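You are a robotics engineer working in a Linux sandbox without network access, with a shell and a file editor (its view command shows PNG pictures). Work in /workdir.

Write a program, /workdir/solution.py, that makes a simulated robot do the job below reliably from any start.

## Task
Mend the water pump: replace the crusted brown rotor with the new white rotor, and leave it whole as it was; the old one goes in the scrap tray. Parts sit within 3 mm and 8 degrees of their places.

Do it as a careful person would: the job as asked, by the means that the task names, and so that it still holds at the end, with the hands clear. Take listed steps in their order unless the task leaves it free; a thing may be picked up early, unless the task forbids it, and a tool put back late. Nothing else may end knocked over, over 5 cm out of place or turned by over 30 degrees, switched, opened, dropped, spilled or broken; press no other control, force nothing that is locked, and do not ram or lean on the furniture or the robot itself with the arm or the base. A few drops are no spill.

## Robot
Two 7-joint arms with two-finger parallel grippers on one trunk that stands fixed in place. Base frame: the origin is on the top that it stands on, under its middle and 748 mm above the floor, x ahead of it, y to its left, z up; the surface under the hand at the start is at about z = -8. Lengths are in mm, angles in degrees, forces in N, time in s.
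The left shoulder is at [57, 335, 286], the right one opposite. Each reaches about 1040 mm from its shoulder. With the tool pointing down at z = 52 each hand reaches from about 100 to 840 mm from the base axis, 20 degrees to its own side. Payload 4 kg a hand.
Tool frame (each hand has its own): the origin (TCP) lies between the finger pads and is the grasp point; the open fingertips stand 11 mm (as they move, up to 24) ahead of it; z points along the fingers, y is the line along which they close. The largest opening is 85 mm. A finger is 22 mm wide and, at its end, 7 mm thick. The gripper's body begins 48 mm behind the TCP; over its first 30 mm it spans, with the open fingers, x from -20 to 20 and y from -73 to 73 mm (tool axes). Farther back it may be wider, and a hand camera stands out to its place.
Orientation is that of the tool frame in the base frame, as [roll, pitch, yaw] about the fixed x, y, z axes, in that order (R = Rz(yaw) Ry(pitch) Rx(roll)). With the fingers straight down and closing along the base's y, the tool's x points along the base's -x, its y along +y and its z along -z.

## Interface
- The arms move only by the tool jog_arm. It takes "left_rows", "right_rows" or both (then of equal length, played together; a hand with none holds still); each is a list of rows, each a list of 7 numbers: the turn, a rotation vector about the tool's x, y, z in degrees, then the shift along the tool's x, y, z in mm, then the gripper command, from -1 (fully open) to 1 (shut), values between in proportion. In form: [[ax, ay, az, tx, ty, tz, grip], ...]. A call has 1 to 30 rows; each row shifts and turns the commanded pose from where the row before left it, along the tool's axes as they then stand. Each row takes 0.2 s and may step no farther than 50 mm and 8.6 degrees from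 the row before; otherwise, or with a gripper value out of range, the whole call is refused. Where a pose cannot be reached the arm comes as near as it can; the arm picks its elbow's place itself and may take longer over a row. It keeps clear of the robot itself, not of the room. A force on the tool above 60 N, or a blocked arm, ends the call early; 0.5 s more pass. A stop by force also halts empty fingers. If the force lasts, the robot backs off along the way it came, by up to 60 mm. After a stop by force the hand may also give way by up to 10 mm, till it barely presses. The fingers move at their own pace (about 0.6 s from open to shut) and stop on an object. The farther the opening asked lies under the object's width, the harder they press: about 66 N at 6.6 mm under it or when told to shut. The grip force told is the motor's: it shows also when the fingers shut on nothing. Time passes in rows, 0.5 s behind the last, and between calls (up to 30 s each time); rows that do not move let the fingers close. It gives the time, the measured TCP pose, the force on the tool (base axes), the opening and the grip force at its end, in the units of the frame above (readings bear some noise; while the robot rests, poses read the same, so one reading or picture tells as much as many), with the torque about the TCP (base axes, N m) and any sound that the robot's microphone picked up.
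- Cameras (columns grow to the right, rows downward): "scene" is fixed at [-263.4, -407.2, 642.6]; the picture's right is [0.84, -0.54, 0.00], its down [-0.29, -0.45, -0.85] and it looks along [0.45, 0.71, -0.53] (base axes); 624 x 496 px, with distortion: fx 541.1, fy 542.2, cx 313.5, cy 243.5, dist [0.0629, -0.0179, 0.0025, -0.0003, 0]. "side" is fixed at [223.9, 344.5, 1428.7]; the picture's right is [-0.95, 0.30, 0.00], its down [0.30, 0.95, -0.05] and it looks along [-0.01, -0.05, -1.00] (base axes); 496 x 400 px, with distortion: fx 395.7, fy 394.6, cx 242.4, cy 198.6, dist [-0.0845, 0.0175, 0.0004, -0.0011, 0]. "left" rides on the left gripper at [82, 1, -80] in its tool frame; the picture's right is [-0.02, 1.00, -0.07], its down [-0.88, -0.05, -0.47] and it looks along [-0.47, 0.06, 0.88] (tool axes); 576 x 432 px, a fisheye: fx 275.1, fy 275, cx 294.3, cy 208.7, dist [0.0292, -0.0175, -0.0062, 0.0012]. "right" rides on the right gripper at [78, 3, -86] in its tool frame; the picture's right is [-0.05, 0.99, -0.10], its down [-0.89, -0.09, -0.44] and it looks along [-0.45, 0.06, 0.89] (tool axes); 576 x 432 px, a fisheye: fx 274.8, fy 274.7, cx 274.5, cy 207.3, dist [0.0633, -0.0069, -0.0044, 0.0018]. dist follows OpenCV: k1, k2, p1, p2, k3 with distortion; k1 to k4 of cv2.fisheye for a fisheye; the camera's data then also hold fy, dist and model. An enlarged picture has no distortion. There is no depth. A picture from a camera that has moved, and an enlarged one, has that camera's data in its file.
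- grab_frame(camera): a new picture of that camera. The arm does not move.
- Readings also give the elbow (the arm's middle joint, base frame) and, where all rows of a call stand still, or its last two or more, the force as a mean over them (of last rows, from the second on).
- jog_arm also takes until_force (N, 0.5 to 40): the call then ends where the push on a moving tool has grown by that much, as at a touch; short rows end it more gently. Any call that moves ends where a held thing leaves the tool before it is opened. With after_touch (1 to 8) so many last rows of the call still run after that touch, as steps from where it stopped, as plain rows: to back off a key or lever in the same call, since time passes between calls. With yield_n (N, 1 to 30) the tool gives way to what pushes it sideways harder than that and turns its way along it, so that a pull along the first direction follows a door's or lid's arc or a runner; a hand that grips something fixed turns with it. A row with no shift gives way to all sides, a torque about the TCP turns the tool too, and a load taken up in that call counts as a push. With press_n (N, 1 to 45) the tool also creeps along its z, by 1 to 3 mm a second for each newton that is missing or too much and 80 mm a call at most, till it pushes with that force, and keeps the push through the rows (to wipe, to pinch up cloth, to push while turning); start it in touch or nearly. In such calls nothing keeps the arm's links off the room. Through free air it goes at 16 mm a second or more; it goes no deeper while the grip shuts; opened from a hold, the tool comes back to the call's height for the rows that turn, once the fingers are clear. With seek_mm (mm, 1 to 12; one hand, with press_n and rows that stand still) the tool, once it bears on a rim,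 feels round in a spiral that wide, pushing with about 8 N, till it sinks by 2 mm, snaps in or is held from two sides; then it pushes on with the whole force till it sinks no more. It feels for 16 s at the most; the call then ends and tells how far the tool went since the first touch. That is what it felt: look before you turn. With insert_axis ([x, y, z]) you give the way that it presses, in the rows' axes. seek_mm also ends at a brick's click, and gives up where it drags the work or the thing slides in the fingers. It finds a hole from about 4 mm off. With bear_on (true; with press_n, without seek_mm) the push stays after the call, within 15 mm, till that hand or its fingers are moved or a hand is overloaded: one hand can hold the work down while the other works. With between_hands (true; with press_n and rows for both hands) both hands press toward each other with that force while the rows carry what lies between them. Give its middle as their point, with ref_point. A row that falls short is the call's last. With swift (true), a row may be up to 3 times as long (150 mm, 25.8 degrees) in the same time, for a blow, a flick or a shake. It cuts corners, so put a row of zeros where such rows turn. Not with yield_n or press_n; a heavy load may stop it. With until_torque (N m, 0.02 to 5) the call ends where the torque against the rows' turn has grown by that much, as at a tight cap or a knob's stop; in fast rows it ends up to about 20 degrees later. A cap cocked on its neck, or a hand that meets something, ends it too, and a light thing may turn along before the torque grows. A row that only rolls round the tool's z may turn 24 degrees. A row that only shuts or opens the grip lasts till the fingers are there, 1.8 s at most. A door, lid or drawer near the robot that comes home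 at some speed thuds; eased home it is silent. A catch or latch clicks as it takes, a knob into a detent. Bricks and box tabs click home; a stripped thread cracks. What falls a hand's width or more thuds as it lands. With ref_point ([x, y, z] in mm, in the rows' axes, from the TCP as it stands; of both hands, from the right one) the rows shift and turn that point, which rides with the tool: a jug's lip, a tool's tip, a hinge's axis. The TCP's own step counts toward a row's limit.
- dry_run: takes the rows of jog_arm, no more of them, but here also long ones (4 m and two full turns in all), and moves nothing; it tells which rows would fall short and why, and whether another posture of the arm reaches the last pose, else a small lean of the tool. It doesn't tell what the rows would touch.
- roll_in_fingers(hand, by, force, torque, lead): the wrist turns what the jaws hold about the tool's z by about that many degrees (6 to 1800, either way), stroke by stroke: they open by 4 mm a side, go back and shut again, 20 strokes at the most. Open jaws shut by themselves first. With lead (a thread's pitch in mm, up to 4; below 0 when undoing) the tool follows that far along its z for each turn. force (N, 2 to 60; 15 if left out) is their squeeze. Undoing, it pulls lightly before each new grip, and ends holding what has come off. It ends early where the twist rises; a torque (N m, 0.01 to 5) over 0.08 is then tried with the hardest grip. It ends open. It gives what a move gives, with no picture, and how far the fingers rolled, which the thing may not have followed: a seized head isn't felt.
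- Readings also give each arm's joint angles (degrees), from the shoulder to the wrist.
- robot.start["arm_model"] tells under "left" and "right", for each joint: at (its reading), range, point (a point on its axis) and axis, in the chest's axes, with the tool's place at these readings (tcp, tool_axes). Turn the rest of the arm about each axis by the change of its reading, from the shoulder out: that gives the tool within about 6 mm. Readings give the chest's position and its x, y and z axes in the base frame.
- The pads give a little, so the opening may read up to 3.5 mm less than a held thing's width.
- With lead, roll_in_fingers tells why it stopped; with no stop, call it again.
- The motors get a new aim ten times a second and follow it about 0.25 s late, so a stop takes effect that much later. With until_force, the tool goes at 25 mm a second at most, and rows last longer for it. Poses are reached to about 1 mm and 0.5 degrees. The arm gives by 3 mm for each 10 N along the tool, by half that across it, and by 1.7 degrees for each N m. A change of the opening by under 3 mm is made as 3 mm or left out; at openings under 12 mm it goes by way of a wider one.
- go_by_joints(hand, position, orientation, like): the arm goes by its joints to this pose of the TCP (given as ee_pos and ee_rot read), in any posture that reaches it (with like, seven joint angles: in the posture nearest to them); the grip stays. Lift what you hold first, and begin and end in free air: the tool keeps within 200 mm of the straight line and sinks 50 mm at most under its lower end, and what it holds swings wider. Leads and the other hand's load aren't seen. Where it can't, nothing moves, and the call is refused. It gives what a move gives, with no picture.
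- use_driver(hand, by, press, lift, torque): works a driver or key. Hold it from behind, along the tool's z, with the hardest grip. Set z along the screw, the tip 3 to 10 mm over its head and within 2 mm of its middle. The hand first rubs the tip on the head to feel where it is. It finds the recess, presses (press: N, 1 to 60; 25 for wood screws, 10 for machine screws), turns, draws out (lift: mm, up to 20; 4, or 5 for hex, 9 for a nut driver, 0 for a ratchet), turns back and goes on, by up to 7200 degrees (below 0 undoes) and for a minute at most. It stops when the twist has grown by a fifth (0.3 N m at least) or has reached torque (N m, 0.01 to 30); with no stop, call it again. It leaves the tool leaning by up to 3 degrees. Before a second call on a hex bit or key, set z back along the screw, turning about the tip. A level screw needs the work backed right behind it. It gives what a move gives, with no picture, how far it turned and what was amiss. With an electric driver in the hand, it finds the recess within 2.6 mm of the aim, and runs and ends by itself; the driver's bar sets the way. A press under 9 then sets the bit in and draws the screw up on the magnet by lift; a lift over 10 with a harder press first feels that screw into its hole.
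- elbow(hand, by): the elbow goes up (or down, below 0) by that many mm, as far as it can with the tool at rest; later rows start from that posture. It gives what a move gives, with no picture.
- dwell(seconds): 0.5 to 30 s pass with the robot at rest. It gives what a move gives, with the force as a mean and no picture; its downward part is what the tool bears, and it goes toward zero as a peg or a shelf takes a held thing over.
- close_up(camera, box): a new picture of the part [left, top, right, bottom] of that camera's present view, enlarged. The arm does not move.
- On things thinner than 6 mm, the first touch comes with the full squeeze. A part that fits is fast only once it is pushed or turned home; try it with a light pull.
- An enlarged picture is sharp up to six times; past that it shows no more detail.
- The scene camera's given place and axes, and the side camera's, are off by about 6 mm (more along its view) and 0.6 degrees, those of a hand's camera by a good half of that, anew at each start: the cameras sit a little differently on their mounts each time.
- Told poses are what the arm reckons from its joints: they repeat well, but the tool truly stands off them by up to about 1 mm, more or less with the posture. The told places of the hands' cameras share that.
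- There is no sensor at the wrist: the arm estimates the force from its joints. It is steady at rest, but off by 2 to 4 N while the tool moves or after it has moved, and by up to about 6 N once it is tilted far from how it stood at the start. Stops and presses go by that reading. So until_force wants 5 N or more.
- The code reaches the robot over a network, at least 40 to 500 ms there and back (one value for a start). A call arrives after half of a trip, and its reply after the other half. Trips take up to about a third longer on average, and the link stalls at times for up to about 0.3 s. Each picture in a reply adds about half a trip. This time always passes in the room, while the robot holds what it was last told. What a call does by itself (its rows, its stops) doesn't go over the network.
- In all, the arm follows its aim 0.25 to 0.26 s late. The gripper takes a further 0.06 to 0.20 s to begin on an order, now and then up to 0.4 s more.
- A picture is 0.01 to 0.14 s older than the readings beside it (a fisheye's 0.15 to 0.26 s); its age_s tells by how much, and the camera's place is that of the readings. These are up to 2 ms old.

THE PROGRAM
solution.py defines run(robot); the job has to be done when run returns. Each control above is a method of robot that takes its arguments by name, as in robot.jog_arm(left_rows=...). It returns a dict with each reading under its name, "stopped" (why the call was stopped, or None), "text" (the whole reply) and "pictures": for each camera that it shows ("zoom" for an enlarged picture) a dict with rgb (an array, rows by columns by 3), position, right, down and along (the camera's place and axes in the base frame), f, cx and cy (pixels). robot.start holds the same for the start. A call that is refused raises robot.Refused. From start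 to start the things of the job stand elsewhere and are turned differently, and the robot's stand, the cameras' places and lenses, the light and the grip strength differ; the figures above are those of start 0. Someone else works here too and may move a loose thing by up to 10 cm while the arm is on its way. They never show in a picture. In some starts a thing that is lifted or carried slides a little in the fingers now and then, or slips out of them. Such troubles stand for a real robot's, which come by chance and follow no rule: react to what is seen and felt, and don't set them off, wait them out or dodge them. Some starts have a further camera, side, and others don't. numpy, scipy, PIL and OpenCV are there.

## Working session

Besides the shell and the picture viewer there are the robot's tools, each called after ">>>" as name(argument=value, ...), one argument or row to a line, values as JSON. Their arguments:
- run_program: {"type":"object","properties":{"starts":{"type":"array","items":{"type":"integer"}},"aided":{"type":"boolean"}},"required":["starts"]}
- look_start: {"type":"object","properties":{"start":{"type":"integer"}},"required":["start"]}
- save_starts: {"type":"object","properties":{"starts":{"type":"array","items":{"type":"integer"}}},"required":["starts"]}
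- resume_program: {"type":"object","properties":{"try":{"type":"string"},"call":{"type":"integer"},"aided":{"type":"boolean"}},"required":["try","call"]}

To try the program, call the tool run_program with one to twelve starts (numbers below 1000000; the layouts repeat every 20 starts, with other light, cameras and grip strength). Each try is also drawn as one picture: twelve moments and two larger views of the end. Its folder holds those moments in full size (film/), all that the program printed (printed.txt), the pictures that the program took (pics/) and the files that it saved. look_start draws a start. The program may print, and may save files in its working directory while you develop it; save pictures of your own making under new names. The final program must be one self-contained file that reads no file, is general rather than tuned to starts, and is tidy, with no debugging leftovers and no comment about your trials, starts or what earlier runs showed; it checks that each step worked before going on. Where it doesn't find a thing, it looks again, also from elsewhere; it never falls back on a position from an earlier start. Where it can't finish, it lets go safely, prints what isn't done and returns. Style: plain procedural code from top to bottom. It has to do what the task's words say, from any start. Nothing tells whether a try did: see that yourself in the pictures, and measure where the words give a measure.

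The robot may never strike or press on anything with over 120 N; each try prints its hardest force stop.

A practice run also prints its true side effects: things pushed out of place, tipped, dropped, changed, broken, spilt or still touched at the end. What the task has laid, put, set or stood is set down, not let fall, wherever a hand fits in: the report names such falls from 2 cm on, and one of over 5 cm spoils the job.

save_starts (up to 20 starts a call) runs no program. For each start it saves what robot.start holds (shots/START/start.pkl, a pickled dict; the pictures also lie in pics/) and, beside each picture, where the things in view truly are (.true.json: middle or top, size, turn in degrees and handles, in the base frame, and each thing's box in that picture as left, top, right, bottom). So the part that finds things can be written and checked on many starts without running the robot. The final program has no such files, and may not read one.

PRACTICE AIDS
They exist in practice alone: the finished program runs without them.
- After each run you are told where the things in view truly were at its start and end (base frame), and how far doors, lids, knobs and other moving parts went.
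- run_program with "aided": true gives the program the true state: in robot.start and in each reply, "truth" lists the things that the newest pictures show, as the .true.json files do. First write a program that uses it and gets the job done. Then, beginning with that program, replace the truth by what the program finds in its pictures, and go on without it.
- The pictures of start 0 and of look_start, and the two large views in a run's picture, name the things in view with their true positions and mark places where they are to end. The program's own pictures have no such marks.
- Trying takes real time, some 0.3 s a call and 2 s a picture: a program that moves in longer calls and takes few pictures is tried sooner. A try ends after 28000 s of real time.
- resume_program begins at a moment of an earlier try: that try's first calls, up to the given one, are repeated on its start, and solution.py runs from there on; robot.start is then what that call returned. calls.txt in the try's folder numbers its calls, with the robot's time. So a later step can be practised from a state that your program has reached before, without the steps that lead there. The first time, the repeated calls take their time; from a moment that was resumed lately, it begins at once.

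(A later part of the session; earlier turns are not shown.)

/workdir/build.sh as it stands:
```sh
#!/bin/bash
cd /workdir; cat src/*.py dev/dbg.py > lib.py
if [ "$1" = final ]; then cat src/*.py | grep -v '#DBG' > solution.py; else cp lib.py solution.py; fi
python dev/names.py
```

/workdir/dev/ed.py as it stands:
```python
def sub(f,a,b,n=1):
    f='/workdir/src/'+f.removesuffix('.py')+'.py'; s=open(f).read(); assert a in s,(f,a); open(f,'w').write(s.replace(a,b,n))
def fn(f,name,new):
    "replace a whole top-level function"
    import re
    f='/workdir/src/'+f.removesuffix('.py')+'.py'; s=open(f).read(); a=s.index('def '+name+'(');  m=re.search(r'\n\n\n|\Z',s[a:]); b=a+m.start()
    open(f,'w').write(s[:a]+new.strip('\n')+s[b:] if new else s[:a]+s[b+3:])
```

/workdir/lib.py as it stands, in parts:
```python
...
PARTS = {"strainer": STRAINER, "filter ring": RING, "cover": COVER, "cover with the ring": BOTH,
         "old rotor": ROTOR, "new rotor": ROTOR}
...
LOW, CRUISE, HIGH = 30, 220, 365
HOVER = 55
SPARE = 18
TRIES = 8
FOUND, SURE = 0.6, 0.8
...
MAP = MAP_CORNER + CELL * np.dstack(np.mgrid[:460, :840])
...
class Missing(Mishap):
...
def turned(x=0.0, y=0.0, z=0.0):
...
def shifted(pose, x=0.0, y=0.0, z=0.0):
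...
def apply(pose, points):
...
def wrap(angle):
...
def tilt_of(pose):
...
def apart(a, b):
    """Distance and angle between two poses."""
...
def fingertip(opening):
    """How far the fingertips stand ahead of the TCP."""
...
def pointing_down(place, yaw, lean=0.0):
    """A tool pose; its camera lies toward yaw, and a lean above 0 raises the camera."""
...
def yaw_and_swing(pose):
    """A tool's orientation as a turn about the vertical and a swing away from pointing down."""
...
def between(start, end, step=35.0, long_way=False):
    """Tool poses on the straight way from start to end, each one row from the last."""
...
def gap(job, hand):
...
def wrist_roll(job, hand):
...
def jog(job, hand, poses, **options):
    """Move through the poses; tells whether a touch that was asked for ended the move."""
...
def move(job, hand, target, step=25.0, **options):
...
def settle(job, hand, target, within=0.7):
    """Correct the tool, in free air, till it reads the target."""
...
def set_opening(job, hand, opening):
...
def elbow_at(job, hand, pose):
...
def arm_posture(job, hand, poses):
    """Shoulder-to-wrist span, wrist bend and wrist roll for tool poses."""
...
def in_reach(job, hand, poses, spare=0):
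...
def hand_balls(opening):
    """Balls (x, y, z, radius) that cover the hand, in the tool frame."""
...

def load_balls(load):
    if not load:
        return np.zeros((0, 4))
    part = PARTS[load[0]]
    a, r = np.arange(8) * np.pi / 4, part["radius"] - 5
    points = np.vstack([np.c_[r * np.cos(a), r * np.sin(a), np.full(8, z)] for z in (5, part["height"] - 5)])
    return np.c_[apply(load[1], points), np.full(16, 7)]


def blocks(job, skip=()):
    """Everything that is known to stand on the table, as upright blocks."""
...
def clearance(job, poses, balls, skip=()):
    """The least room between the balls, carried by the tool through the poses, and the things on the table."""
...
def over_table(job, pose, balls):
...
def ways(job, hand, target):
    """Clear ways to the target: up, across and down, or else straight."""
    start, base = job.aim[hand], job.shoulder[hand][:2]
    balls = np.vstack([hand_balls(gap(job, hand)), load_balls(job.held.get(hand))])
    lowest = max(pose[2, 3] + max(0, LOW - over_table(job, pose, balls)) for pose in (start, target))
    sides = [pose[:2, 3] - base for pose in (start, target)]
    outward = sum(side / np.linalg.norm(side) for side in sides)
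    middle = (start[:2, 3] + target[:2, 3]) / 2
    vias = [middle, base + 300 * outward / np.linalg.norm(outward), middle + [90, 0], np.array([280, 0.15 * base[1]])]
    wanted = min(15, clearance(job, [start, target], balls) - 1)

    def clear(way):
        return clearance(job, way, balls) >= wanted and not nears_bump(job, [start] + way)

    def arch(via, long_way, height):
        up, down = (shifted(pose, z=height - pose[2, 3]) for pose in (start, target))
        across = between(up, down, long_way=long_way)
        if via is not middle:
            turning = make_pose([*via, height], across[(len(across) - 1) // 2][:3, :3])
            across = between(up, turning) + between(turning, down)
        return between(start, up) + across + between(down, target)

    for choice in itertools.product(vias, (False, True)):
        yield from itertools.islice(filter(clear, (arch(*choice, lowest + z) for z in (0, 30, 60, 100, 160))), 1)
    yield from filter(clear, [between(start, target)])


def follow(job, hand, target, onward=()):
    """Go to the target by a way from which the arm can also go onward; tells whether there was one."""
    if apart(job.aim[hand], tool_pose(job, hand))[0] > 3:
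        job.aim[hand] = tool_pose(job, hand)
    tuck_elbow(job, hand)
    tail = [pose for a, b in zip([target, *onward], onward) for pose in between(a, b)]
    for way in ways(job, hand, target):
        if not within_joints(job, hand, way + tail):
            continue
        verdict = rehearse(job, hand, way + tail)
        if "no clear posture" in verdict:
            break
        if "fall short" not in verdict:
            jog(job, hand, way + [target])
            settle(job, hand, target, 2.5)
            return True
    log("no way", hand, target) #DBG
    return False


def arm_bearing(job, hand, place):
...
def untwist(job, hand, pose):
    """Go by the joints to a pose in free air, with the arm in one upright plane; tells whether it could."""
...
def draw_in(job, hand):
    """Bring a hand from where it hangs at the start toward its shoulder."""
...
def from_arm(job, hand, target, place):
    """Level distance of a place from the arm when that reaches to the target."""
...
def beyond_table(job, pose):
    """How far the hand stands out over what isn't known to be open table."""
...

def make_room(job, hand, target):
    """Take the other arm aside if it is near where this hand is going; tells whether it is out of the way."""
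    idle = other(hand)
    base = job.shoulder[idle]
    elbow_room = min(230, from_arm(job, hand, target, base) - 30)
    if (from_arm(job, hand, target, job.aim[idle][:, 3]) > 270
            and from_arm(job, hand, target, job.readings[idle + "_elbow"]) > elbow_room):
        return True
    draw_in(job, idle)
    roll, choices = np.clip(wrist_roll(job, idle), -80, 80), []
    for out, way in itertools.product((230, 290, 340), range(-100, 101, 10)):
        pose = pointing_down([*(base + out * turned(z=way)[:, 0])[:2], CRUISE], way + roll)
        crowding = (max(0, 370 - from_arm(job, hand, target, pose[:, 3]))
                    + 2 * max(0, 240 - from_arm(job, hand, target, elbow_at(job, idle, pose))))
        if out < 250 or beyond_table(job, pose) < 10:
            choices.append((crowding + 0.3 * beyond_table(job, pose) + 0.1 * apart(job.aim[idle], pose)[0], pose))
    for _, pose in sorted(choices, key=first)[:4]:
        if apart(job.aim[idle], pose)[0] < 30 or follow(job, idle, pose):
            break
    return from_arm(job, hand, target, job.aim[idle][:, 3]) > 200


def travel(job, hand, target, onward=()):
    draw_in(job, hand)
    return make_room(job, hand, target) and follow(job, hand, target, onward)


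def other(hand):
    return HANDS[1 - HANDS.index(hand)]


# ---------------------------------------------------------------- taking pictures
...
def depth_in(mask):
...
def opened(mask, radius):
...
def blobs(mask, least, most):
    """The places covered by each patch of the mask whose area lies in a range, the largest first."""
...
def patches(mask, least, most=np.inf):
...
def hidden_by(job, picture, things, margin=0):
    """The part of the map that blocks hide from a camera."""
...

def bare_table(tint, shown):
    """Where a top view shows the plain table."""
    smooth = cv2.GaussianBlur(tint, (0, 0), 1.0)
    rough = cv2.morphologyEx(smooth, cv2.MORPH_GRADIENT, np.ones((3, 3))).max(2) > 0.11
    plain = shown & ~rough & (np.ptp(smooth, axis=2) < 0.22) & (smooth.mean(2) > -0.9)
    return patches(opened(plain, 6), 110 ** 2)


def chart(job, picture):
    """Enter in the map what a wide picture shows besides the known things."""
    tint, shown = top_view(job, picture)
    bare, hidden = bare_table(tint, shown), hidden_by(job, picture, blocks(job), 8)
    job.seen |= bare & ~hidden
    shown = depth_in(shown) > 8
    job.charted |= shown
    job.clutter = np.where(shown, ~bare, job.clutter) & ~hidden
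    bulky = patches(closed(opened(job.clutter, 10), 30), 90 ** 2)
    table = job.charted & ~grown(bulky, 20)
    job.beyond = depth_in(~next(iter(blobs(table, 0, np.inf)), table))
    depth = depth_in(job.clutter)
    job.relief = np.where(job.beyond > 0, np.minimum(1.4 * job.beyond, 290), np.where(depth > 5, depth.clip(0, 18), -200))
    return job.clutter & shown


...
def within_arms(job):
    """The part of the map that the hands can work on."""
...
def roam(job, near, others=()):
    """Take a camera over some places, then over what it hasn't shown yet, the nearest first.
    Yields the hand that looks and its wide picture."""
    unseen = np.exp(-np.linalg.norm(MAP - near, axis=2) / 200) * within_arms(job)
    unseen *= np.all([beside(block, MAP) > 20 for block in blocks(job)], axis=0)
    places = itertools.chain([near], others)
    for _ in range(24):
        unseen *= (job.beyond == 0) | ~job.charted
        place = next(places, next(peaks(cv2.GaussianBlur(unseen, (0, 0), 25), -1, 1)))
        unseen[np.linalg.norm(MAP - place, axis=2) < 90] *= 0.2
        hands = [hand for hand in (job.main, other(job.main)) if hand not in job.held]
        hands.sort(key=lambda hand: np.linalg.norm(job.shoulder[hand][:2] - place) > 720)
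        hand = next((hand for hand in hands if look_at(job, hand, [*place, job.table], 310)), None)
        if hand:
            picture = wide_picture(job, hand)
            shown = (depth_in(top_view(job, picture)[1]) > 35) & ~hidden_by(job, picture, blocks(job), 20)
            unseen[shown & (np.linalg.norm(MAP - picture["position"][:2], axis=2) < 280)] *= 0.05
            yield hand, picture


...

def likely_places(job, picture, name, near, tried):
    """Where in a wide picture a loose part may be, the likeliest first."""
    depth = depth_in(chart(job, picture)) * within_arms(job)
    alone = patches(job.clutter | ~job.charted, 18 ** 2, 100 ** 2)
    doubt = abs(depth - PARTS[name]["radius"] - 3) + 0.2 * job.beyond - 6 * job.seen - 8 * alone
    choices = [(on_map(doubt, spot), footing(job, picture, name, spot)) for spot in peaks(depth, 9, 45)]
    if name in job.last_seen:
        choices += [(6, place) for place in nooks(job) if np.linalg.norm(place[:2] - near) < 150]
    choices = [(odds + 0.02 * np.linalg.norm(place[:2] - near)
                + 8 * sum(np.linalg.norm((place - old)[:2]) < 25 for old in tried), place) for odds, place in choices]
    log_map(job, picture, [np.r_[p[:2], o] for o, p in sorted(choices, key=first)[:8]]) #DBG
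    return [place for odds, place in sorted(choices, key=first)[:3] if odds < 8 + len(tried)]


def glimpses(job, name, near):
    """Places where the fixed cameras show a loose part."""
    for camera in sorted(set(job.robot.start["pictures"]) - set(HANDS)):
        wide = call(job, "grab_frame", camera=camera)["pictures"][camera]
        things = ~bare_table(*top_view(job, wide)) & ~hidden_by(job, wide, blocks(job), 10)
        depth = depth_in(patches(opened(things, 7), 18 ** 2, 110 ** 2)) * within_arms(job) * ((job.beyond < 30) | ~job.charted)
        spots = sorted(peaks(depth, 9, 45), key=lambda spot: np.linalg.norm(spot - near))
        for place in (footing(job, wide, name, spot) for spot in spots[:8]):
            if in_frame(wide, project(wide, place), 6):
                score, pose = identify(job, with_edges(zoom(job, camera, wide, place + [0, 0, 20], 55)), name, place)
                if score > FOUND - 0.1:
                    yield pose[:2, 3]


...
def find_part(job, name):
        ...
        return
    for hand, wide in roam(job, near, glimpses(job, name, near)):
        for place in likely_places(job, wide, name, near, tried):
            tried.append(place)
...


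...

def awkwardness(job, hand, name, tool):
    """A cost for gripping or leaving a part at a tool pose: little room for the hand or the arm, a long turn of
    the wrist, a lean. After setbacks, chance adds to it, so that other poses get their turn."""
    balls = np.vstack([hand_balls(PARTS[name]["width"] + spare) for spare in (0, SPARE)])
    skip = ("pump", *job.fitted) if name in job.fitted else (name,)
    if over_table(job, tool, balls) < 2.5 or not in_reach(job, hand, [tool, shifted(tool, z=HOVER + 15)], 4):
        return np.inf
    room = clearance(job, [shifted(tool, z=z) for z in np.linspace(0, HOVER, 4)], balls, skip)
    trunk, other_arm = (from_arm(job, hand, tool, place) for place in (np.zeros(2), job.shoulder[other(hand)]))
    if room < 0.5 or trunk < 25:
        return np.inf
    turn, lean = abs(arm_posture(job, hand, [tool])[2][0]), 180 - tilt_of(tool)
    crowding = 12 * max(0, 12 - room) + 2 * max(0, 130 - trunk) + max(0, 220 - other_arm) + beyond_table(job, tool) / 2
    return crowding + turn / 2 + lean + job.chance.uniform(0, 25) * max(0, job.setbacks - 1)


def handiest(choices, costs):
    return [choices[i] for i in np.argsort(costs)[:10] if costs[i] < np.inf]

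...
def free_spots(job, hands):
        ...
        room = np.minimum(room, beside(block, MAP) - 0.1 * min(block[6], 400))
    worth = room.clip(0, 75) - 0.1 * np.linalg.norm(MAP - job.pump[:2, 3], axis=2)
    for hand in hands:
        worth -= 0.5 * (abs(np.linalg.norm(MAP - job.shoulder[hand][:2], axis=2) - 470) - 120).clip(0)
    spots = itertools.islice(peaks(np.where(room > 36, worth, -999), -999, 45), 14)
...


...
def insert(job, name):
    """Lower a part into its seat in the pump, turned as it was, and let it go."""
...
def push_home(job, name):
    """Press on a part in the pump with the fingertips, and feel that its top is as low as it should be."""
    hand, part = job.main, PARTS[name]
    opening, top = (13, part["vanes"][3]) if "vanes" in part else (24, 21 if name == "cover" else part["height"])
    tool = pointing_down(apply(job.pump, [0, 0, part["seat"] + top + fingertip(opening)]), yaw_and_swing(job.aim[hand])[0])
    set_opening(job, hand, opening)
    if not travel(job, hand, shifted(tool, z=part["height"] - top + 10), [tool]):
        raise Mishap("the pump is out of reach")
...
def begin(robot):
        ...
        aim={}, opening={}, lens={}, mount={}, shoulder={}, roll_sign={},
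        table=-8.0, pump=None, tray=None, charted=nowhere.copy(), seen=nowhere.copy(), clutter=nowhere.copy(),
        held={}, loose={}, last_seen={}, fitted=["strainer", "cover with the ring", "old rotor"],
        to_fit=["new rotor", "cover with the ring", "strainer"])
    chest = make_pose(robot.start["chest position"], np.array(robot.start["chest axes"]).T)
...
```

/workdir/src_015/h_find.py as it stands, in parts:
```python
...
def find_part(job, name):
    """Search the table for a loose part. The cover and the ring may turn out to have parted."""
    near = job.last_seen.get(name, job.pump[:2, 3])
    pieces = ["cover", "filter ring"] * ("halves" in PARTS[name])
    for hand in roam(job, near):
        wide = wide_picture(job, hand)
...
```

```bash
cd /workdir && cat > /tmp/p4.py <<'E'
import sys; sys.path.insert(0,'/workdir/dev')
from ed import *
sub('i_task', '''    opening, top = (13, part["vanes"][3]) if "vanes" in part else (24, 21 if name == "cover" else part["height"])
    tool = pointing_down(apply(job.pump, [0, 0, part["seat"] + top + fingertip(opening)]), yaw_and_swing(job.aim[hand])[0])
    set_opening(job, hand, opening)
    if not travel(job, hand, shifted(tool, z=part["height"] - top + 10), [tool]):''',
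'''    top = apply(job.pump, [0, 0, part["seat"] + part["height"]])
    tool = pointing_down(top + [0, 0, fingertip(0)], yaw_and_swing(job.aim[hand])[0])
    set_opening(job, hand, 0)
    if not travel(job, hand, shifted(tool, z=10), [tool]):''')
sub('i_task', 'with the fingertips, and feel', 'with shut fingers, and feel')
# search
sub('h_find', 'def likely_places(job, picture, name, near, tried):', 'def likely_places(job, picture, name, tried):')
sub('h_find', '    depth = depth_in(chart(job, picture)) * within_arms(job)\n', '    near = job.last_seen.get(name, job.pump[:2, 3])\n    depth = depth_in(chart(job, picture)) * within_arms(job)\n')
sub('h_find', 'likely_places(job, wide, name, near, tried)', 'likely_places(job, wide, name, tried)')
sub('h_find', '''                if score > FOUND - 0.1:
                    yield pose[:2, 3]''', '''                if score > FOUND - 0.05:
                    job.last_seen[name] = pose[:2, 3]
                    yield pose[:2, 3]''')
# signed beyond
sub('g_map', '''    job.beyond = depth_in(~next(iter(blobs(table, 0, np.inf)), table))
''', '''    table = next(iter(blobs(table, 0, np.inf)), table)
    job.beyond = depth_in(~table) - depth_in(table)
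''')
sub('h_find', '(job.beyond == 0)', '(job.beyond < 0)')
sub('h_find', '0.2 * job.beyond -', '0.2 * job.beyond.clip(0) -')
sub('i_task', '(job.beyond == 0)', '(job.beyond < 0)')
# bare patches that were seen before count whatever their size
fn('g_map', 'bare_table', '''
def bare_table(tint, shown, known=False):
    """Where a top view shows the plain table; small plain patches count only if they adjoin known table."""
    smooth = cv2.GaussianBlur(tint, (0, 0), 1.0)
    rough = cv2.morphologyEx(smooth, cv2.MORPH_GRADIENT, np.ones((3, 3))).max(2) > 0.11
    plain = opened(shown & ~rough & (np.ptp(smooth, axis=2) < 0.22) & (smooth.mean(2) > -0.9), 6)
    return plain & patches(plain | (known & (depth_in(shown) < 8)), 110 ** 2)
''')
sub('g_map', 'bare_table(tint, shown), hidden_by', 'bare_table(tint, shown, job.seen & (job.beyond < 0)), hidden_by')
sub('g_map', '''    bare, hidden = bare_table(tint, shown, job.seen & (job.beyond < 0)), hidden_by(job, picture, blocks(job), 8)
''', '''    bare = bare_table(tint, shown, job.seen & (job.beyond < 0))
    hidden = hidden_by(job, picture, blocks(job), 8)
''')
sub('y_begin', 'clutter=nowhere.copy(),\n', 'clutter=nowhere.copy(),\n        beyond=np.ones(nowhere.shape),\n')
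fn('i_task', 'awkwardness', '''
def awkwardness(job, hand, name, tool):
    """A cost for gripping or leaving a part at a tool pose: little room for the hand or the arm, a long turn of
    the wrist, a lean. After setbacks, chance adds to it, so that other poses get their turn."""
    balls = np.vstack([hand_balls(PARTS[name]["width"] + spare) for spare in (0, SPARE)])
    skip = ("pump", *job.fitted) if name in job.fitted else (name,)
    if over_table(job, tool, balls) < 2.5 or not in_reach(job, hand, [tool, shifted(tool, z=HOVER + 15)], 4):
        return np.inf
    room = clearance(job, [shifted(tool, z=z) for z in np.linspace(0, HOVER, 4)], balls, skip)
    trunk, other_arm = (from_arm(job, hand, tool, place) for place in (np.zeros(2), job.shoulder[other(hand)]))
    if room < 0.5 or trunk < 25:
        return np.inf
    turn, lean = abs(arm_posture(job, hand, [tool])[2][0]), 180 - tilt_of(tool)
    sideways = abs(tool[:3, 2] @ turned(z=arm_bearing(job, hand, tool[:, 3]))[:, 1])
    crowding = (12 * max(0, 12 - room) + 2 * max(0, 130 - trunk) + max(0, 220 - other_arm)
                + max(0, beyond_table(job, tool) + 2 * lean) / 2)
    return crowding + turn / 2 + lean + 40 * sideways + job.chance.uniform(0, 25) * max(0, job.setbacks - 1)
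''')
sub('i_task', '''- 0.1 * np.linalg.norm(MAP - job.pump[:2, 3], axis=2)
''', '''- 0.1 * np.linalg.norm(MAP - job.pump[:2, 3], axis=2)
    worth -= 0.2 * (120 - MAP[..., 0]).clip(0)
''')
# motion
fn('e_motion', 'tuck_elbow', '''
def tuck_elbow(job, hand, slack):
    """Bring back an elbow that has wandered aside by more than the slack."""
    pose = job.aim[hand]
    twist = abs(job.readings[hand + "_joint angles"][2])
    aside = np.linalg.norm(elbow_at(job, hand, pose) - job.readings[hand + "_elbow"])
    if twist > 50:
        move(job, hand, shifted(pose, z=max(0, CRUISE - 60 - pose[2, 3])))
        untwist(job, hand, job.aim[hand])
    elif max(twist - 15, aside) > slack and clearance(job, [pose], carried_balls(job, hand)) > 10 + twist / 3:
        untwist(job, hand, pose)
''')
sub('e_motion', 'def load_balls(load):\n    if not load:\n        return np.zeros((0, 4))\n    part = PARTS[load[0]]\n', '''def carried_balls(job, hand):
    """Balls that cover the hand and what it holds."""
    balls = hand_balls(gap(job, hand))
    if hand not in job.held:
        return balls
    name, load = job.held[hand]
    part = PARTS[name]
''')
sub('e_motion', '    return np.c_[apply(load[1], points), np.full(16, 7)]', '    return np.vstack([balls, np.c_[apply(load, points), np.full(16, 7)]])')
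sub('e_motion', '''    start, base = job.aim[hand], job.shoulder[hand][:2]
    balls = np.vstack([hand_balls(gap(job, hand)), load_balls(job.held.get(hand))])
''', '''    start, base, balls = job.aim[hand], job.shoulder[hand][:2], carried_balls(job, hand)
''')
sub('e_motion', '''    for choice in itertools.product(vias, (False, True)):
        yield from itertools.islice(filter(clear, (arch(*choice, lowest + z) for z in (0, 30, 60, 100, 160))), 1)
''', '''    heights = sorted({max(lowest, min(lowest + z, HIGH)) for z in (0, 30, 60, 100, 160)})
    for choice in itertools.product(vias, (False, True)):
        yield from itertools.islice(filter(clear, (arch(*choice, height) for height in heights)), 1)
''')
sub('e_motion', '    tuck_elbow(job, hand)\n', '    tuck_elbow(job, hand, 60 if hand in job.held else 15)\n')
sub('e_motion', '''            jog(job, hand, way + [target])
            settle(job, hand, target, 2.5)
''', '''            go_along(job, hand, way)
''')
sub('e_motion', 'def follow(', '''def go_along(job, hand, way):
    """Move along a way; where the tool swings far, stop now and then to mind the elbow."""
    stages = 1 + int(np.linalg.norm(way[-1][:3, 2] - way[0][:3, 2]) / 0.3)
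    for stage, poses in enumerate(np.array_split(np.array(way + way[-1:]), stages)):
        if stage:
            tuck_elbow(job, hand, 50)
        jog(job, hand, between(job.aim[hand], poses[0]) + list(poses[1:]))
    settle(job, hand, way[-1], 2.5)


def follow(''')
fn('e_motion', 'make_room', '''
def folded(job, hand, way, roll, out=FOLDED):
    """The tool pose of an arm that points a way, drawn in toward its shoulder."""
    return pointing_down([*(job.shoulder[hand] + out * turned(z=way)[:, 0])[:2], CRUISE], way + np.clip(roll, -80, 80))


def swing(job, hand, target):
    """Where the way to a target passes close by the shoulder, turn the empty arm toward it folded."""
    ends = job.aim[hand][:2, 3], target[:2, 3]
    way, new_way = (arm_bearing(job, hand, end) for end in ends)
    closest = np.linalg.norm(np.linspace(*ends, 20) - job.shoulder[hand][:2], axis=1).min()
    if hand in job.held or abs(wrap(new_way - way)) < 25 or closest > FOLDED + 60:
        return
    before = folded(job, hand, way, wrist_roll(job, hand))
    after = folded(job, hand, np.clip(new_way, -75, 75), arm_posture(job, hand, [target])[2][0])
    if apart(job.aim[hand], before)[0] < 30 or follow(job, hand, before):
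        untwist(job, hand, after)


def make_room(job, hand, target):
    """Take the other arm aside if it is near where this hand is going; tells whether it is out of the way."""
    def room(place):
        return from_arm(job, hand, target, place)

    idle = other(hand)
    if room(job.aim[idle][:, 3]) > 270 and room(job.readings[idle + "_elbow"]) > min(230, room(job.shoulder[idle]) - 30):
        return True
    draw_in(job, idle)
    choices = []
    for out, way in itertools.product(FOLDED + np.array([0, 60, 110]), range(-100, 101, 10)):
        pose = folded(job, idle, way, wrist_roll(job, idle), out)
        crowding = (max(0, 370 - room(pose[:, 3])) + 2 * max(0, 240 - room(elbow_at(job, idle, pose)))
                    + 2 * max(0, 150 - np.linalg.norm(pose[:2, 3])))
        overhang = max(0, beyond_table(job, pose))
        if out == FOLDED or overhang < 10:
            choices.append((crowding + 0.3 * overhang + 0.1 * apart(job.aim[idle], pose)[0], pose))
    for _, pose in sorted(choices, key=first)[:4]:
        swing(job, idle, pose)
        if apart(job.aim[idle], pose)[0] < 30 or follow(job, idle, pose):
            break
    return room(job.aim[idle][:, 3]) > 200
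''')
fn('e_motion', 'travel', '''
def travel(job, hand, target, onward=()):
    """Take a hand to a target, from which it can go onward; tells whether it could."""
    draw_in(job, hand)
    if not make_room(job, hand, target):
        return False
    swing(job, hand, target)
    return follow(job, hand, target, onward)
''')
sub('e_motion', 'np.clip(new_way, -75, 75)', 'new_way')
sub('b_parts', 'HOVER = 55\n', 'FOLDED = 230\nHOVER = 55\n')
E
python /tmp/p4.py && ./build.sh
```

```text
unused set()
```

>>> run_program(
  starts=[74,134,154,131,108,140,141,142,143,149],
  aided=true,
)

```text
start 74: the program ran to its end; ended at 1444 s after 720 calls; force stops 2, the hardest at 67 N; side effects: pump rotor is still touched; picture: runs/025_start74/film.png
truly, at the start (base frame, mm): new white rotor middle [16.0, 144.0, 18.0], turned 104.0 degrees; filter ring middle [241.0, -169.0, 102.0], turned -54.0 degrees; chamber cover middle [241.0, -169.0, 90.0], turned -54.0 degrees; strainer middle [241.0, -169.0, 92.0], turned -54.0 degrees; pump scrap top [353.0, -383.0, -2.0], turned -77.0 degrees; pump leaflet middle [531.0, -63.0, 127.0], turned -46.0 degrees; scrap tray middle [353.0, -383.0, 8.0], turned -77.0 degrees
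truly, at the end (base frame, mm): 
Stopped, as the new rotor found no footing. Not done: the new rotor isn't fitted; the cover with the ring isn't fitted; the strainer isn't fitted.
calls 720 t 1444.2 heard 80:pop 100:pop | mishaps 134:the old rotor left the fingers 219:stopped in row 5 (left hand): the arm was blocked  350:no hand can get at the new rotor 489:no hand can get at the new rotor 630:no hand can get at the new rotor 660:the new rotor left the fingers 695:stopped in row 7 (right hand): the arm was blocked 703:stopped in row 2 (right hand): the arm was blocked

start 134: the program ran to its end; ended at 431 s after 285 calls; force stops 0; side effects: none; picture: runs/025_start134/film.png
truly, at the start (base frame, mm): new white rotor middle [16.0, 144.0, 18.0], turned 104.0 degrees; strainer middle [241.0, -169.0, 92.0], turned -54.0 degrees; pump scrap top [353.0, -383.0, -2.0], turned -77.0 degrees; pump leaflet middle [531.0, -63.0, 127.0], turned -46.0 degrees; scrap tray middle [353.0, -383.0, 8.0], turned -77.0 degrees
truly, at the end (base frame, mm): 
The pump is mended and the old rotor is in the scrap tray.
calls 285 t 431.0 heard 78:pop 95:pop 253:snap 279:snap | mishaps

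start 154: the program ran to its end; ended at 448 s after 294 calls; force stops 0; side effects: none; picture: runs/025_start154/film.png
truly, at the start (base frame, mm): new white rotor middle [16.0, 144.0, 18.0], turned 104.0 degrees; filter ring middle [241.0, -169.0, 102.0], turned -54.0 degrees; chamber cover middle [241.0, -169.0, 90.0], turned -54.0 degrees; strainer middle [241.0, -169.0, 92.0], turned -54.0 degrees; pump scrap top [353.0, -383.0, -2.0], turned -77.0 degrees; pump leaflet middle [531.0, -63.0, 127.0], turned -46.0 degrees; scrap tray middle [353.0, -383.0, 8.0], turned -77.0 degrees
truly, at the end (base frame, mm): 
The pump is mended and the old rotor is in the scrap tray.
calls 294 t 447.9 heard 80:pop 100:pop 262:snap 288:snap | mishaps

start 131: the program ran to its end; ended at 557 s after 346 calls; force stops 0; side effects: none; picture: runs/025_start131/film.png
truly, at the start (base frame, mm): new white rotor middle [235.0, -76.0, 22.0], turned 156.0 degrees; filter ring middle [250.0, -278.0, 106.0], turned -81.0 degrees; chamber cover middle [250.0, -278.0, 94.0], turned -81.0 degrees; strainer middle [250.0, -278.0, 96.0], turned -81.0 degrees; pump scrap top [279.0, -564.0, 2.0], turned -108.0 degrees; pump leaflet middle [465.0, -182.0, 140.0], turned -65.0 degrees; scrap tray middle [279.0, -564.0, 12.0], turned -108.0 degrees
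truly, at the end (base frame, mm): new white rotor middle [250.0, -278.0, 72.0], turned 42.0 degrees; filter ring middle [250.0, -278.0, 106.0], turned -82.0 degrees; chamber cover middle [250.0, -278.0, 94.0], turned -82.0 degrees; strainer middle [250.0, -278.0, 96.0], turned -83.0 degrees; crusted brown rotor middle [285.0, -565.0, 26.0], turned -160.0 degrees; pump scrap top [279.0, -564.0, 2.0], turned -108.0 degrees; rotor rest middle [226.0, 55.0, 6.0], turned -137.0 degrees; scrap tray middle [279.0, -564.0, 12.0], turned -108.0 degrees
The pump is mended and the old rotor is in the scrap tray.
calls 343 t 556.1 heard 70:pop 89:pop 309:snap 337:snap | mishaps 178:the new rotor left the fingers

start 108: the program ran to its end; ended at 246 s after 143 calls; force stops 0; side effects: none; picture: runs/025_start108/film.png
truly, at the start (base frame, mm): new white rotor middle [148.0, 251.0, 22.0], turned 31.0 degrees; filter ring middle [212.0, 263.0, 106.0], turned -82.0 degrees; chamber cover middle [212.0, 263.0, 94.0], turned -82.0 degrees; strainer middle [212.0, 263.0, 96.0], turned -82.0 degrees; pump scrap top [136.0, -65.0, 1.0], turned -122.0 degrees; pump leaflet middle [448.0, 355.0, 140.0], turned -74.0 degrees; scrap tray middle [136.0, -65.0, 11.0], turned -122.0 degrees; rotor rest middle [112.0, 583.0, 6.0], turned -42.0 degrees
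truly, at the end (base frame, mm): new white rotor middle [154.0, 216.0, 10.0], turned 7.0 degrees; filter ring middle [306.0, 28.0, 28.0], turned -97.0 degrees; chamber cover middle [306.0, 28.0, 16.0], turned -97.0 degrees; strainer middle [239.0, 110.0, 22.0], turned -97.0 degrees; crusted brown rotor middle [133.0, -62.0, 25.0], turned -80.0 degrees; pump scrap top [136.0, -65.0, 1.0], turned -122.0 degrees; rotor rest middle [112.0, 583.0, 6.0], turned -42.0 degrees; pump leaflet middle [448.0, 355.0, 140.0], turned -74.0 degrees; scrap tray middle [136.0, -65.0, 11.0], turned -122.0 degrees
Stopped, as no hand can get at the new rotor. Not done: the new rotor isn't fitted; the cover with the ring isn't fitted; the strainer isn't fitted.
calls 143 t 244.4 heard 57:pop 80:pop | mishaps 124:the new rotor doesn't show between the fingers 135:the new rotor left the fingers 143:no hand can get at the new rotor 143:no hand can get at the new rotor 143:no hand can get at the new rotor 143:no hand can get at the new rotor 143:no hand can get at the new rotor 143:no hand can get at the new rotor

start 140: the program ran to its end; ended at 286 s after 171 calls; force stops 0; side effects: none; picture: runs/025_start140/film.png
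truly, at the start (base frame, mm): new white rotor middle [86.0, 566.0, 16.0], turned 37.0 degrees; filter ring middle [244.0, 227.0, 100.0], turned -83.0 degrees; chamber cover middle [244.0, 227.0, 88.0], turned -83.0 degrees; strainer middle [244.0, 227.0, 90.0], turned -83.0 degrees; pump scrap top [319.0, -64.0, -4.0], turned -98.0 degrees; scrap tray middle [319.0, -64.0, 5.0], turned -98.0 degrees; rotor rest middle [243.0, 513.0, 0.0], turned -77.0 degrees; pump leaflet middle [556.0, 346.0, 130.0], turned -78.0 degrees
truly, at the end (base frame, mm): new white rotor middle [280.0, 319.0, 5.0], turned -18.0 degrees; filter ring middle [324.0, 79.0, 22.0], turned -97.0 degrees; chamber cover middle [324.0, 79.0, 10.0], turned -100.0 degrees; strainer middle [223.0, 66.0, 16.0], turned -95.0 degrees; crusted brown rotor middle [321.0, -63.0, 20.0], turned -140.0 degrees; pump scrap top [319.0, -64.0, -4.0], turned -98.0 degrees; rotor rest middle [243.0, 513.0, 0.0], turned -77.0 degrees; pump leaflet middle [556.0, 346.0, 130.0], turned -78.0 degrees; scrap tray middle [319.0, -64.0, 5.0], turned -98.0 degrees
Stopped, as no hand can get at the new rotor. Not done: the new rotor isn't fitted; the cover with the ring isn't fitted; the strainer isn't fitted.
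calls 171 t 281.3 heard 72:pop 91:pop 158:thud | mishaps 158:the new rotor left the fingers 171:no hand can get at the new rotor 171:no hand can get at the new rotor 171:no hand can get at the new rotor 171:no hand can get at the new rotor 171:no hand can get at the new rotor 171:no hand can get at the new rotor 171:no hand can get at the new rotor

start 141: the program ran to its end; ended at 456 s after 288 calls; force stops 0; side effects: none; picture: runs/025_start141/film.png
truly, at the start (base frame, mm): new white rotor middle [165.0, 297.0, 21.0], turned -136.0 degrees; filter ring middle [274.0, 106.0, 105.0], turned -101.0 degrees; chamber cover middle [274.0, 106.0, 93.0], turned -101.0 degrees; strainer middle [274.0, 106.0, 95.0], turned -101.0 degrees; pump scrap top [122.0, -123.0, 1.0], turned -71.0 degrees; pump leaflet middle [545.0, 52.0, 126.0], turned -99.0 degrees; scrap tray middle [122.0, -123.0, 11.0], turned -71.0 degrees; rotor rest middle [347.0, 389.0, 5.0], turned -103.0 degrees
truly, at the end (base frame, mm): new white rotor middle [273.0, 106.0, 71.0], turned -99.0 degrees; filter ring middle [274.0, 106.0, 105.0], turned -101.0 degrees; chamber cover middle [274.0, 106.0, 93.0], turned -101.0 degrees; strainer middle [274.0, 106.0, 95.0], turned -101.0 degrees; crusted brown rotor middle [123.0, -121.0, 25.0], turned -140.0 degrees; pump scrap top [122.0, -123.0, 1.0], turned -71.0 degrees; rotor rest middle [347.0, 389.0, 5.0], turned -103.0 degrees; scrap tray middle [122.0, -123.0, 11.0], turned -71.0 degrees
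The pump is mended and the old rotor is in the scrap tray.
calls 288 t 455.8 heard 59:pop 77:pop 255:snap 283:snap | mishaps 198:the new rotor has slid in the fingers

start 142: the program ran to its end; ended at 370 s after 250 calls; force stops 0; side effects: none; picture: runs/025_start142/film.png
truly, at the start (base frame, mm): new white rotor middle [188.0, 296.0, 22.0], turned 156.0 degrees; filter ring middle [209.0, 118.0, 106.0], turned -89.0 degrees; chamber cover middle [209.0, 118.0, 94.0], turned -89.0 degrees; strainer middle [209.0, 118.0, 96.0], turned -89.0 degrees; pump scrap top [206.0, -155.0, 2.0], turned -78.0 degrees; pump leaflet middle [496.0, 53.0, 131.0], turned -82.0 degrees; scrap tray middle [206.0, -155.0, 13.0], turned -78.0 degrees; rotor rest middle [224.0, 459.0, 6.0], turned -89.0 degrees
truly, at the end (base frame, mm): new white rotor middle [209.0, 118.0, 72.0], turned -147.0 degrees; filter ring middle [209.0, 119.0, 106.0], turned -90.0 degrees; chamber cover middle [209.0, 118.0, 94.0], turned -90.0 degrees; strainer middle [209.0, 118.0, 96.0], turned -89.0 degrees; crusted brown rotor middle [206.0, -154.0, 26.0], turned -140.0 degrees; pump scrap top [206.0, -155.0, 2.0], turned -78.0 degrees; rotor rest middle [224.0, 459.0, 6.0], turned -89.0 degrees; scrap tray middle [206.0, -155.0, 13.0], turned -78.0 degrees; pump leaflet middle [496.0, 53.0, 131.0], turned -82.0 degrees
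The pump is mended and the old rotor is in the scrap tray.
calls 250 t 369.9 heard 57:pop 77:pop 221:snap 239:snap | mishaps

start 143: the program ran to its end; ended at 355 s after 222 calls; force stops 0; side effects: none; picture: runs/025_start143/film.png
truly, at the start (base frame, mm): new white rotor middle [247.0, 204.0, 17.0], turned 140.0 degrees; filter ring middle [211.0, 98.0, 101.0], turned -97.0 degrees; chamber cover middle [211.0, 98.0, 89.0], turned -97.0 degrees; strainer middle [211.0, 98.0, 91.0], turned -97.0 degrees; pump scrap top [220.0, -134.0, -3.0], turned -78.0 degrees; pump leaflet middle [494.0, 125.0, 137.0], turned -90.0 degrees; scrap tray middle [220.0, -134.0, 6.0], turned -78.0 degrees; rotor rest middle [197.0, 427.0, 1.0], turned -126.0 degrees
truly, at the end (base frame, mm): new white rotor middle [211.0, 98.0, 67.0], turned 143.0 degrees; filter ring middle [210.0, 98.0, 101.0], turned -95.0 degrees; chamber cover middle [211.0, 98.0, 89.0], turned -95.0 degrees; strainer middle [211.0, 98.0, 91.0], turned -97.0 degrees; crusted brown rotor middle [222.0, -133.0, 21.0], turned -119.0 degrees; pump scrap top [220.0, -134.0, -3.0], turned -78.0 degrees; rotor rest middle [197.0, 427.0, 1.0], turned -126.0 degrees; scrap tray middle [220.0, -134.0, 6.0], turned -78.0 degrees; pump leaflet middle [494.0, 125.0, 137.0], turned -90.0 degrees
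The pump is mended and the old rotor is in the scrap tray.
calls 222 t 354.2 heard 61:pop 80:pop 192:snap 218:snap | mishaps 131:the new rotor has slid in the fingers

start 149: the program ran to its end; ended at 1311 s after 740 calls; force stops 1, the hardest at 69 N; side effects: none; picture: runs/025_start149/film.png
truly, at the start (base frame, mm): new white rotor middle [261.0, 63.0, 16.0], turned 61.0 degrees; filter ring middle [167.0, -94.0, 101.0], turned -77.0 degrees; chamber cover middle [167.0, -94.0, 89.0], turned -77.0 degrees; strainer middle [167.0, -94.0, 91.0], turned -77.0 degrees; pump scrap top [243.0, -393.0, -4.0], turned -135.0 degrees; pump leaflet middle [482.0, -113.0, 133.0], turned -70.0 degrees; scrap tray middle [243.0, -393.0, 6.0], turned -135.0 degrees
truly, at the end (base frame, mm): 
Stopped, as the new rotor is nowhere to be seen. Not done: the new rotor isn't fitted; the cover with the ring isn't fitted; the strainer isn't fitted.
calls 730 t 1304.6 heard 68:pop 92:pop 262:thud | mishaps 182:the new rotor doesn't show between the fingers 186:the new rotor isn't where it was 262:the new rotor left the fingers 494:stopped in row 14 (left hand): the force on the to 730:the new rotor is nowhere to be seen
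```

```bash
cd /workdir && ./L 025_start108 130 143 | head -24; ./L 025_start140 150 171 | head -32;  ./L 025_start149 180 268 150 | grep -v "go_\|tipped" | cut -c1-130; ls runs/025_start149/film | tail -3
```

```text
130   . jog r t228 1 <149.5 252.4 48.9 y16 t173.6> g42.9 q3=4 q7=-56 e6 
131 fit29 sight new rotor 0.36 <147.6 250.5 -2.2 y31 t0.0> d [-0.0 -0.6 0.0] TRUE [148.0 251.0 22.0] 31.00 0
131 fit30 tipped new rotor 0.37 <147.8 250.9 -1.9 y31 t0.4> d [0.2 -0.2 0.3] TRUE [148.0 251.0 22.0] 31.00 0
132   . jog r t231 2 <150.1 251.5 49.4 y15 t174.1> g42.9 q3=4 q7=-57 e7 
133   . jog r t232 1 <150.0 251.4 49.3 y15 t174.1> g27.6 q3=4 q7=-57 e7 
134   . jog r t234 7 <149.9 251.6 65.5 y15 t174.1> g27.6 q3=4 q7=-57 e6 
135   . jog r t236 5 <149.7 251.4 93.5 y15 t174.1> g12.7 q3=4 q7=-58 e6 stopped in row 5 (right hand): the held thing left the tool
135 MISHAP the new rotor left the fingers
135 STEP close_pump
136   . jog r t238 7 <149.6 251.9 149.0 y15 t174.1> g12.7 q3=5 q7=-59 e6 
137   .dry right hand would fall short: row 17, 18, 19 (row 17: the arm would meet the other arm; short by 0.0 mm and 6.0 degrees; no clear posture reaches the last pose 
137 no way right <149.7 251.4 307.5 y111 t180.0>
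138   .dry right hand would fall short: row 17, 18, 19, 20, 21, 22, 23 (row 17: the arm would meet the other arm; short by 0.0 mm and 6.0 degrees; no clear posture reache
138 no way right <149.7 251.4 307.5 y141 t180.0>
139   .dry right hand would fall short: row 14, 15 (row 14: the arm would meet the other arm; short by 7.0 mm and 7.0 degrees; no clear posture reaches the last pose from
139 no way right <107.3 209.0 307.5 y81 t180.0>
141   . jog r t244 16 <209.2 252.0 307.1 y81 t179.9> g12.7 q3=-6 q7=4 e17 
143 fit31 identify new rotor 0.68 <148.0 239.0 7.1 y-22 t79.3> d [-0.6 18.8 9.6] TRUE [154.0 216.0 10.0] 7.00 81
143 MISHAP no hand can get at the new rotor
143 STEP close_pump
143 MISHAP no hand can get at the new rotor
143 STEP close_pump
143 MISHAP no hand can get at the new rotor
143 STEP close_pump
150   . jog l t244 1 <85.7 567.7 43.5 y91 t174.3> g43.2 q3=7 q7=6 e12 
151 fit34 sight new rotor 0.89 <85.6 565.4 -7.6 y37 t0.0> d [0.1 0.1 0.0] TRUE [86.0 566.0 16.0] 37.00 0
151 fit35 tipped new rotor 0.89 <85.6 565.0 -7.7 y37 t0.4> d [0.1 -0.3 -0.1] TRUE [86.0 566.0 16.0] 37.00 0
152   . jog l t247 1 <85.7 567.7 43.6 y91 t174.3> g27.5 q3=7 q7=6 e12 
153   . jog l t249 7 <86.0 567.8 59.9 y91 t174.3> g27.5 q3=8 q7=5 e14 
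154   . jog l t250 5 <85.6 567.0 93.3 y91 t174.3> g27.5 q3=11 q7=3 e15 
156   . jog r t256 13 <400.0 -329.7 221.2 y1 t179.8> g42.8 q3=29 q7=9 e28 
158   . jog l t260 29 <315.5 276.1 151.9 y-14 t174.1> g13.3 q3=-33 q7=-11 e55 stopped in row 16 (left hand): the held thing left the tool
158 MISHAP the new rotor left the fingers
158 STEP close_pump
159   . jog l t262 7 <315.5 275.8 207.0 y-14 t174.1> g13.3 q3=-34 q7=-4 e33 
160   . go_ l t265 0 <315.5 276.6 206.4 y-14 t174.1> g13.3 q3=-5 q7=1 e9 
162   . jog l t267 5 <285.0 282.0 220.6 y-8 t179.8> g13.3 q3=-5 q7=-3 e3 
163   . go_ l t271 0 <175.3 529.4 220.2 y64 t179.8> g13.3 q3=4 q7=-4 e7 
165   . jog l t274 7 <229.5 624.2 220.3 y65 t179.7> g13.3 q3=0 q7=-5 e6 
166   . go_ r t276 0 <400.0 -329.9 220.6 y1 t179.8> g42.8 q3=2 q7=2 e3 
168   . jog r t281 22 <272.4 233.6 302.0 y67 t179.8> g42.8 q3=-25 q7=-10 e50 
171 fit37 identify new rotor 0.78 <303.3 315.3 1.6 y162 t79.5> d [14.8 -8.3 9.9] TRUE [280.0 319.0 5.0] -18.00 81
171 MISHAP no hand can get at the new rotor
171 STEP close_pump
171 MISHAP no hand can get at the new rotor
171 STEP close_pump
171 MISHAP no hand can get at the new rotor
171 STEP close_pump
171 MISHAP no hand can get at the new rotor
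171 STEP close_pump
171 MISHAP no hand can get at the new rotor
171 STEP close_pump
171 MISHAP no hand can get at the new rotor
171 STEP close_pump
171 MISHAP no hand can get at the new rotor

180   . jog l t270 12 <262.3 62.9 50.2 y-59 t179.9> g42.8 q3=-1 q7=5 e9 
181   . jog l t271 1 <262.4 62.7 50.6 y-59 t179.9> g42.8 q3=-1 q7=5 e9 
182 fit35 sight new rotor 0.11 <260.9 62.7 -7.7 y-17 t0.0> d [-0.7 -0.0 0.0]
182 MISHAP the new rotor doesn't show between the fingers
182 STEP close_pump
183   . jog l t274 7 <262.1 62.9 105.5 y-59 t179.9> g42.8 q3=-2 q7=5 e10 
185   . jog l t276 4 <261.5 62.8 105.7 y-59 t179.9> g42.8 q3=-2 q7=5 e11 
186 fit37 sight new rotor 0.11 <249.3 73.4 -7.7 y22 t0.0> d [-12.3 10.6 0.0]
186 MISHAP the new rotor isn't where it was
186 STEP close_pump
187   . jog l t279 7 <261.2 62.9 161.6 y-59 t179.9> g42.8 q3=-3 q7=5 e9 
189   . jog l t282 8 <262.2 63.0 302.5 y-53 t179.6> g42.8 q3=-3 q7=0 e7 
191 fit39 identify new rotor 0.78 <228.4 160.0 1.2 y-24 t80.3> d [-2.5 31.1 9.1]
193   . jog l t289 17 <222.1 124.5 81.4 y-100 t163.6> g42.8 q3=-6 q7=20 e21 
194 fit40 sight new rotor 0.89 <227.3 160.2 1.2 y-24 t80.3> d [-1.1 0.2 0.0]
195   . jog l t291 2 <221.5 123.3 80.4 y-99 t164.1> g42.8 q3=-5 q7=19 e19 
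196   . jog l t294 12 <222.1 123.2 25.5 y-99 t164.1> g42.8 q3=-2 q7=14 e13 
197   . jog l t295 1 <222.1 123.3 25.7 y-99 t164.1> g42.8 q3=-2 q7=14 e13 
198 fit42 sight new rotor 0.93 <227.5 160.1 1.2 y-24 t80.3> d [0.2 -0.1 -0.0]
199   . jog l t297 2 <221.0 123.2 25.5 y-99 t163.6> g42.8 q3=-2 q7=14 e13 
200   . jog l t298 1 <220.9 123.2 25.6 y-100 t163.7> g27.5 q3=-2 q7=14 e14 
201   . jog l t300 7 <221.0 123.4 41.3 y-100 t163.7> g27.5 q3=-4 q7=16 e17 
202   . jog l t302 5 <220.5 122.9 74.2 y-100 t163.7> g27.5 q3=-6 q7=18 e21 
204   . jog r t304 6 <280.7 -391.6 220.2 y-20 t179.9> g42.8 q3=-1 q7=-4 e5 
207   . jog r t309 7 <176.0 -649.5 220.1 y-74 t179.9> g42.8 q3=3 q7=-3 e2 
209   . jog l t312 8 <176.7 63.7 173.9 y-121 t178.9> g27.5 q3=-15 q7=53 e21 
210   . jog l t314 8 <105.4 -31.0 174.0 y-156 t150.8> g27.5 q3=-29 q7=111 e68 
212   . jog l t317 9 <33.9 -122.2 173.6 y169 t123.2> g27.5 q3=-34 q7=126 e118 
214   . jog l t321 8 <15.7 -145.0 66.9 y160 t115.6> g27.5 q3=-28 q7=134 e97 
215 fit43 sight new rotor 0.86 <-1.2 -138.6 26.0 y-166 t0.4> d [0.1 0.2 -0.0]
216   . jog l t322 1 <16.0 -145.5 62.2 y160 t115.6> g27.5 q3=-28 q7=135 e97 
217   . jog l t324 5 <15.9 -145.2 39.7 y160 t115.5> g27.5 q3=-27 q7=136 e96 
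218   . jog l t326 7 <16.4 -145.6 33.3 y160 t115.3> g27.5 q3=-28 q7=136 e96 UF
219   . jog l t327 1 <16.4 -145.5 33.3 y160 t115.8> g42.8 q3=-27 q7=136 e96 
220   . jog l t328 4 <16.0 -145.6 88.8 y161 t115.9> g42.8 q3=-29 q7=133 e101 
223   . jog l t331 4 <14.4 -143.5 97.2 y168 t128.7> g42.8 q3=-23 q7=132 e86 
225   . jog l t333 4 <9.4 -140.4 96.8 y179 t147.3> g42.8 q3=-19 q7=119 e68 
227   . jog l t336 4 <8.0 -140.0 97.6 y-176 t155.9> g42.8 q3=-17 q7=107 e60 
228 fit45 sight new rotor 0.86 <-0.1 -139.8 -7.9 y-166 t0.0> d [-0.1 0.2 0.0]
229   . jog l t338 2 <8.0 -138.8 96.5 y-176 t155.8> g42.8 q3=-17 q7=107 e59 
230   . jog l t340 12 <8.1 -138.6 41.1 y-177 t155.8> g42.8 q3=-18 q7=110 e70 
231   . jog l t341 1 <8.3 -138.6 41.4 y-177 t155.8> g42.8 q3=-18 q7=110 e69 
232 fit47 sight new rotor 0.92 <-0.2 -139.4 -7.9 y-166 t0.0> d [-0.0 0.3 0.0]
233   . jog l t343 2 <7.1 -139.3 41.1 y-176 t155.8> g42.8 q3=-18 q7=110 e70 
234   . jog l t344 2 <7.8 -138.6 42.8 y-176 t156.2> g42.8 q3=-18 q7=109 e68 
235   . jog l t345 2 <8.0 -138.5 41.8 y-176 t156.2> g42.8 q3=-18 q7=109 e69 
236   . jog l t346 1 <8.1 -138.8 41.9 y-176 t156.2> g27.5 q3=-18 q7=109 e69 
237   . jog l t348 7 <8.5 -138.6 58.4 y-176 t156.2> g27.5 q3=-17 q7=109 e64 
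238   . jog l t350 5 <8.5 -138.8 91.3 y-176 t156.2> g27.5 q3=-18 q7=107 e61 
241   . jog l t353 5 <54.6 -121.8 77.1 y-180 t156.1> g27.5 q3=-18 q7=114 e65 
242 fit48 sight new rotor 0.93 <46.4 -121.5 27.3 y-170 t0.3> d [0.2 0.1 0.0]
243   . jog l t355 1 <53.8 -122.1 72.0 y-180 t156.1> g27.5 q3=-19 q7=114 e66 
244   . jog l t356 5 <54.3 -122.2 48.3 y-180 t156.1> g27.5 q3=-19 q7=115 e69 
245   . jog l t359 7 <54.3 -122.2 41.9 y-180 t156.1> g27.5 q3=-19 q7=115 e72 UF
246   . jog l t360 1 <54.2 -122.2 41.8 y-180 t156.1> g43.7 q3=-19 q7=115 e72 
247   . jog l t361 4 <54.5 -122.2 97.1 y-180 t156.2> g43.7 q3=-20 q7=112 e67 
250   . jog l t364 8 <48.7 -121.9 106.2 y-140 t169.9> g43.7 q3=2 q7=67 e1 
251   . jog l t366 7 <45.2 -121.8 106.5 y-110 t179.9> g43.7 q3=19 q7=31 e45 
252 fit49 sight new rotor 0.86 <46.3 -122.1 -7.9 y-171 t0.0> d [0.3 -0.1 0.0]
253   . jog l t368 2 <46.5 -121.8 105.0 y-111 t179.9> g43.7 q3=18 q7=32 e44 
254   . jog l t371 12 <47.3 -122.4 49.7 y-111 t179.9> g43.7 q3=16 q7=35 e45 
255   . jog l t372 1 <47.0 -122.5 50.2 y-111 t179.9> g43.7 q3=16 q7=35 e45 
256 fit51 sight new rotor 0.90 <46.1 -122.1 -7.9 y-171 t0.0> d [-0.2 0.1 0.0]
257   . jog l t374 2 <45.7 -121.9 50.9 y-110 t179.9> g43.7 q3=17 q7=34 e47 
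258   . jog l t375 1 <46.0 -121.7 49.9 y-110 t179.6> g24.8 q3=16 q7=35 e44 
259   . jog l t377 7 <45.3 -122.2 66.8 y-110 t179.6> g24.8 q3=17 q7=34 e44 
260   . jog l t378 5 <45.8 -122.2 99.4 y-110 t179.6> g24.8 q3=18 q7=32 e43 
262   . jog l t380 9 <160.4 -94.7 148.2 y-73 t179.2> g13.7 q3=30 q7=15 e67 stopped in row 7 (left hand): the held thing left the t
262 MISHAP the new rotor left the fingers
262 STEP close_pump
263   . jog l t382 7 <160.1 -94.2 203.6 y-73 t179.2> g13.7 q3=30 q7=11 e59 
266   . jog l t386 4 <167.5 -93.7 175.8 y-76 t179.7> g13.7 q3=-2 q7=-0 e11 
267 fit52 sight new rotor 0.27 <166.9 -91.9 42.1 y-90 t0.0> d [-0.2 2.0 0.0]

09_950s.png
10_1112s.png
11_1311s.png
```

```bash
cd /workdir && python - <<'E'
from PIL import Image
W=Image.new('RGB',(1280,1200))
for i,s in enumerate((108,140,149)):
    W.paste(Image.open(f'runs/025_start{s}/film.png').crop((0,600,1280,1000)),(0,400*i))
W.save('pics/m.png')
E
```

```text
(no output)
```

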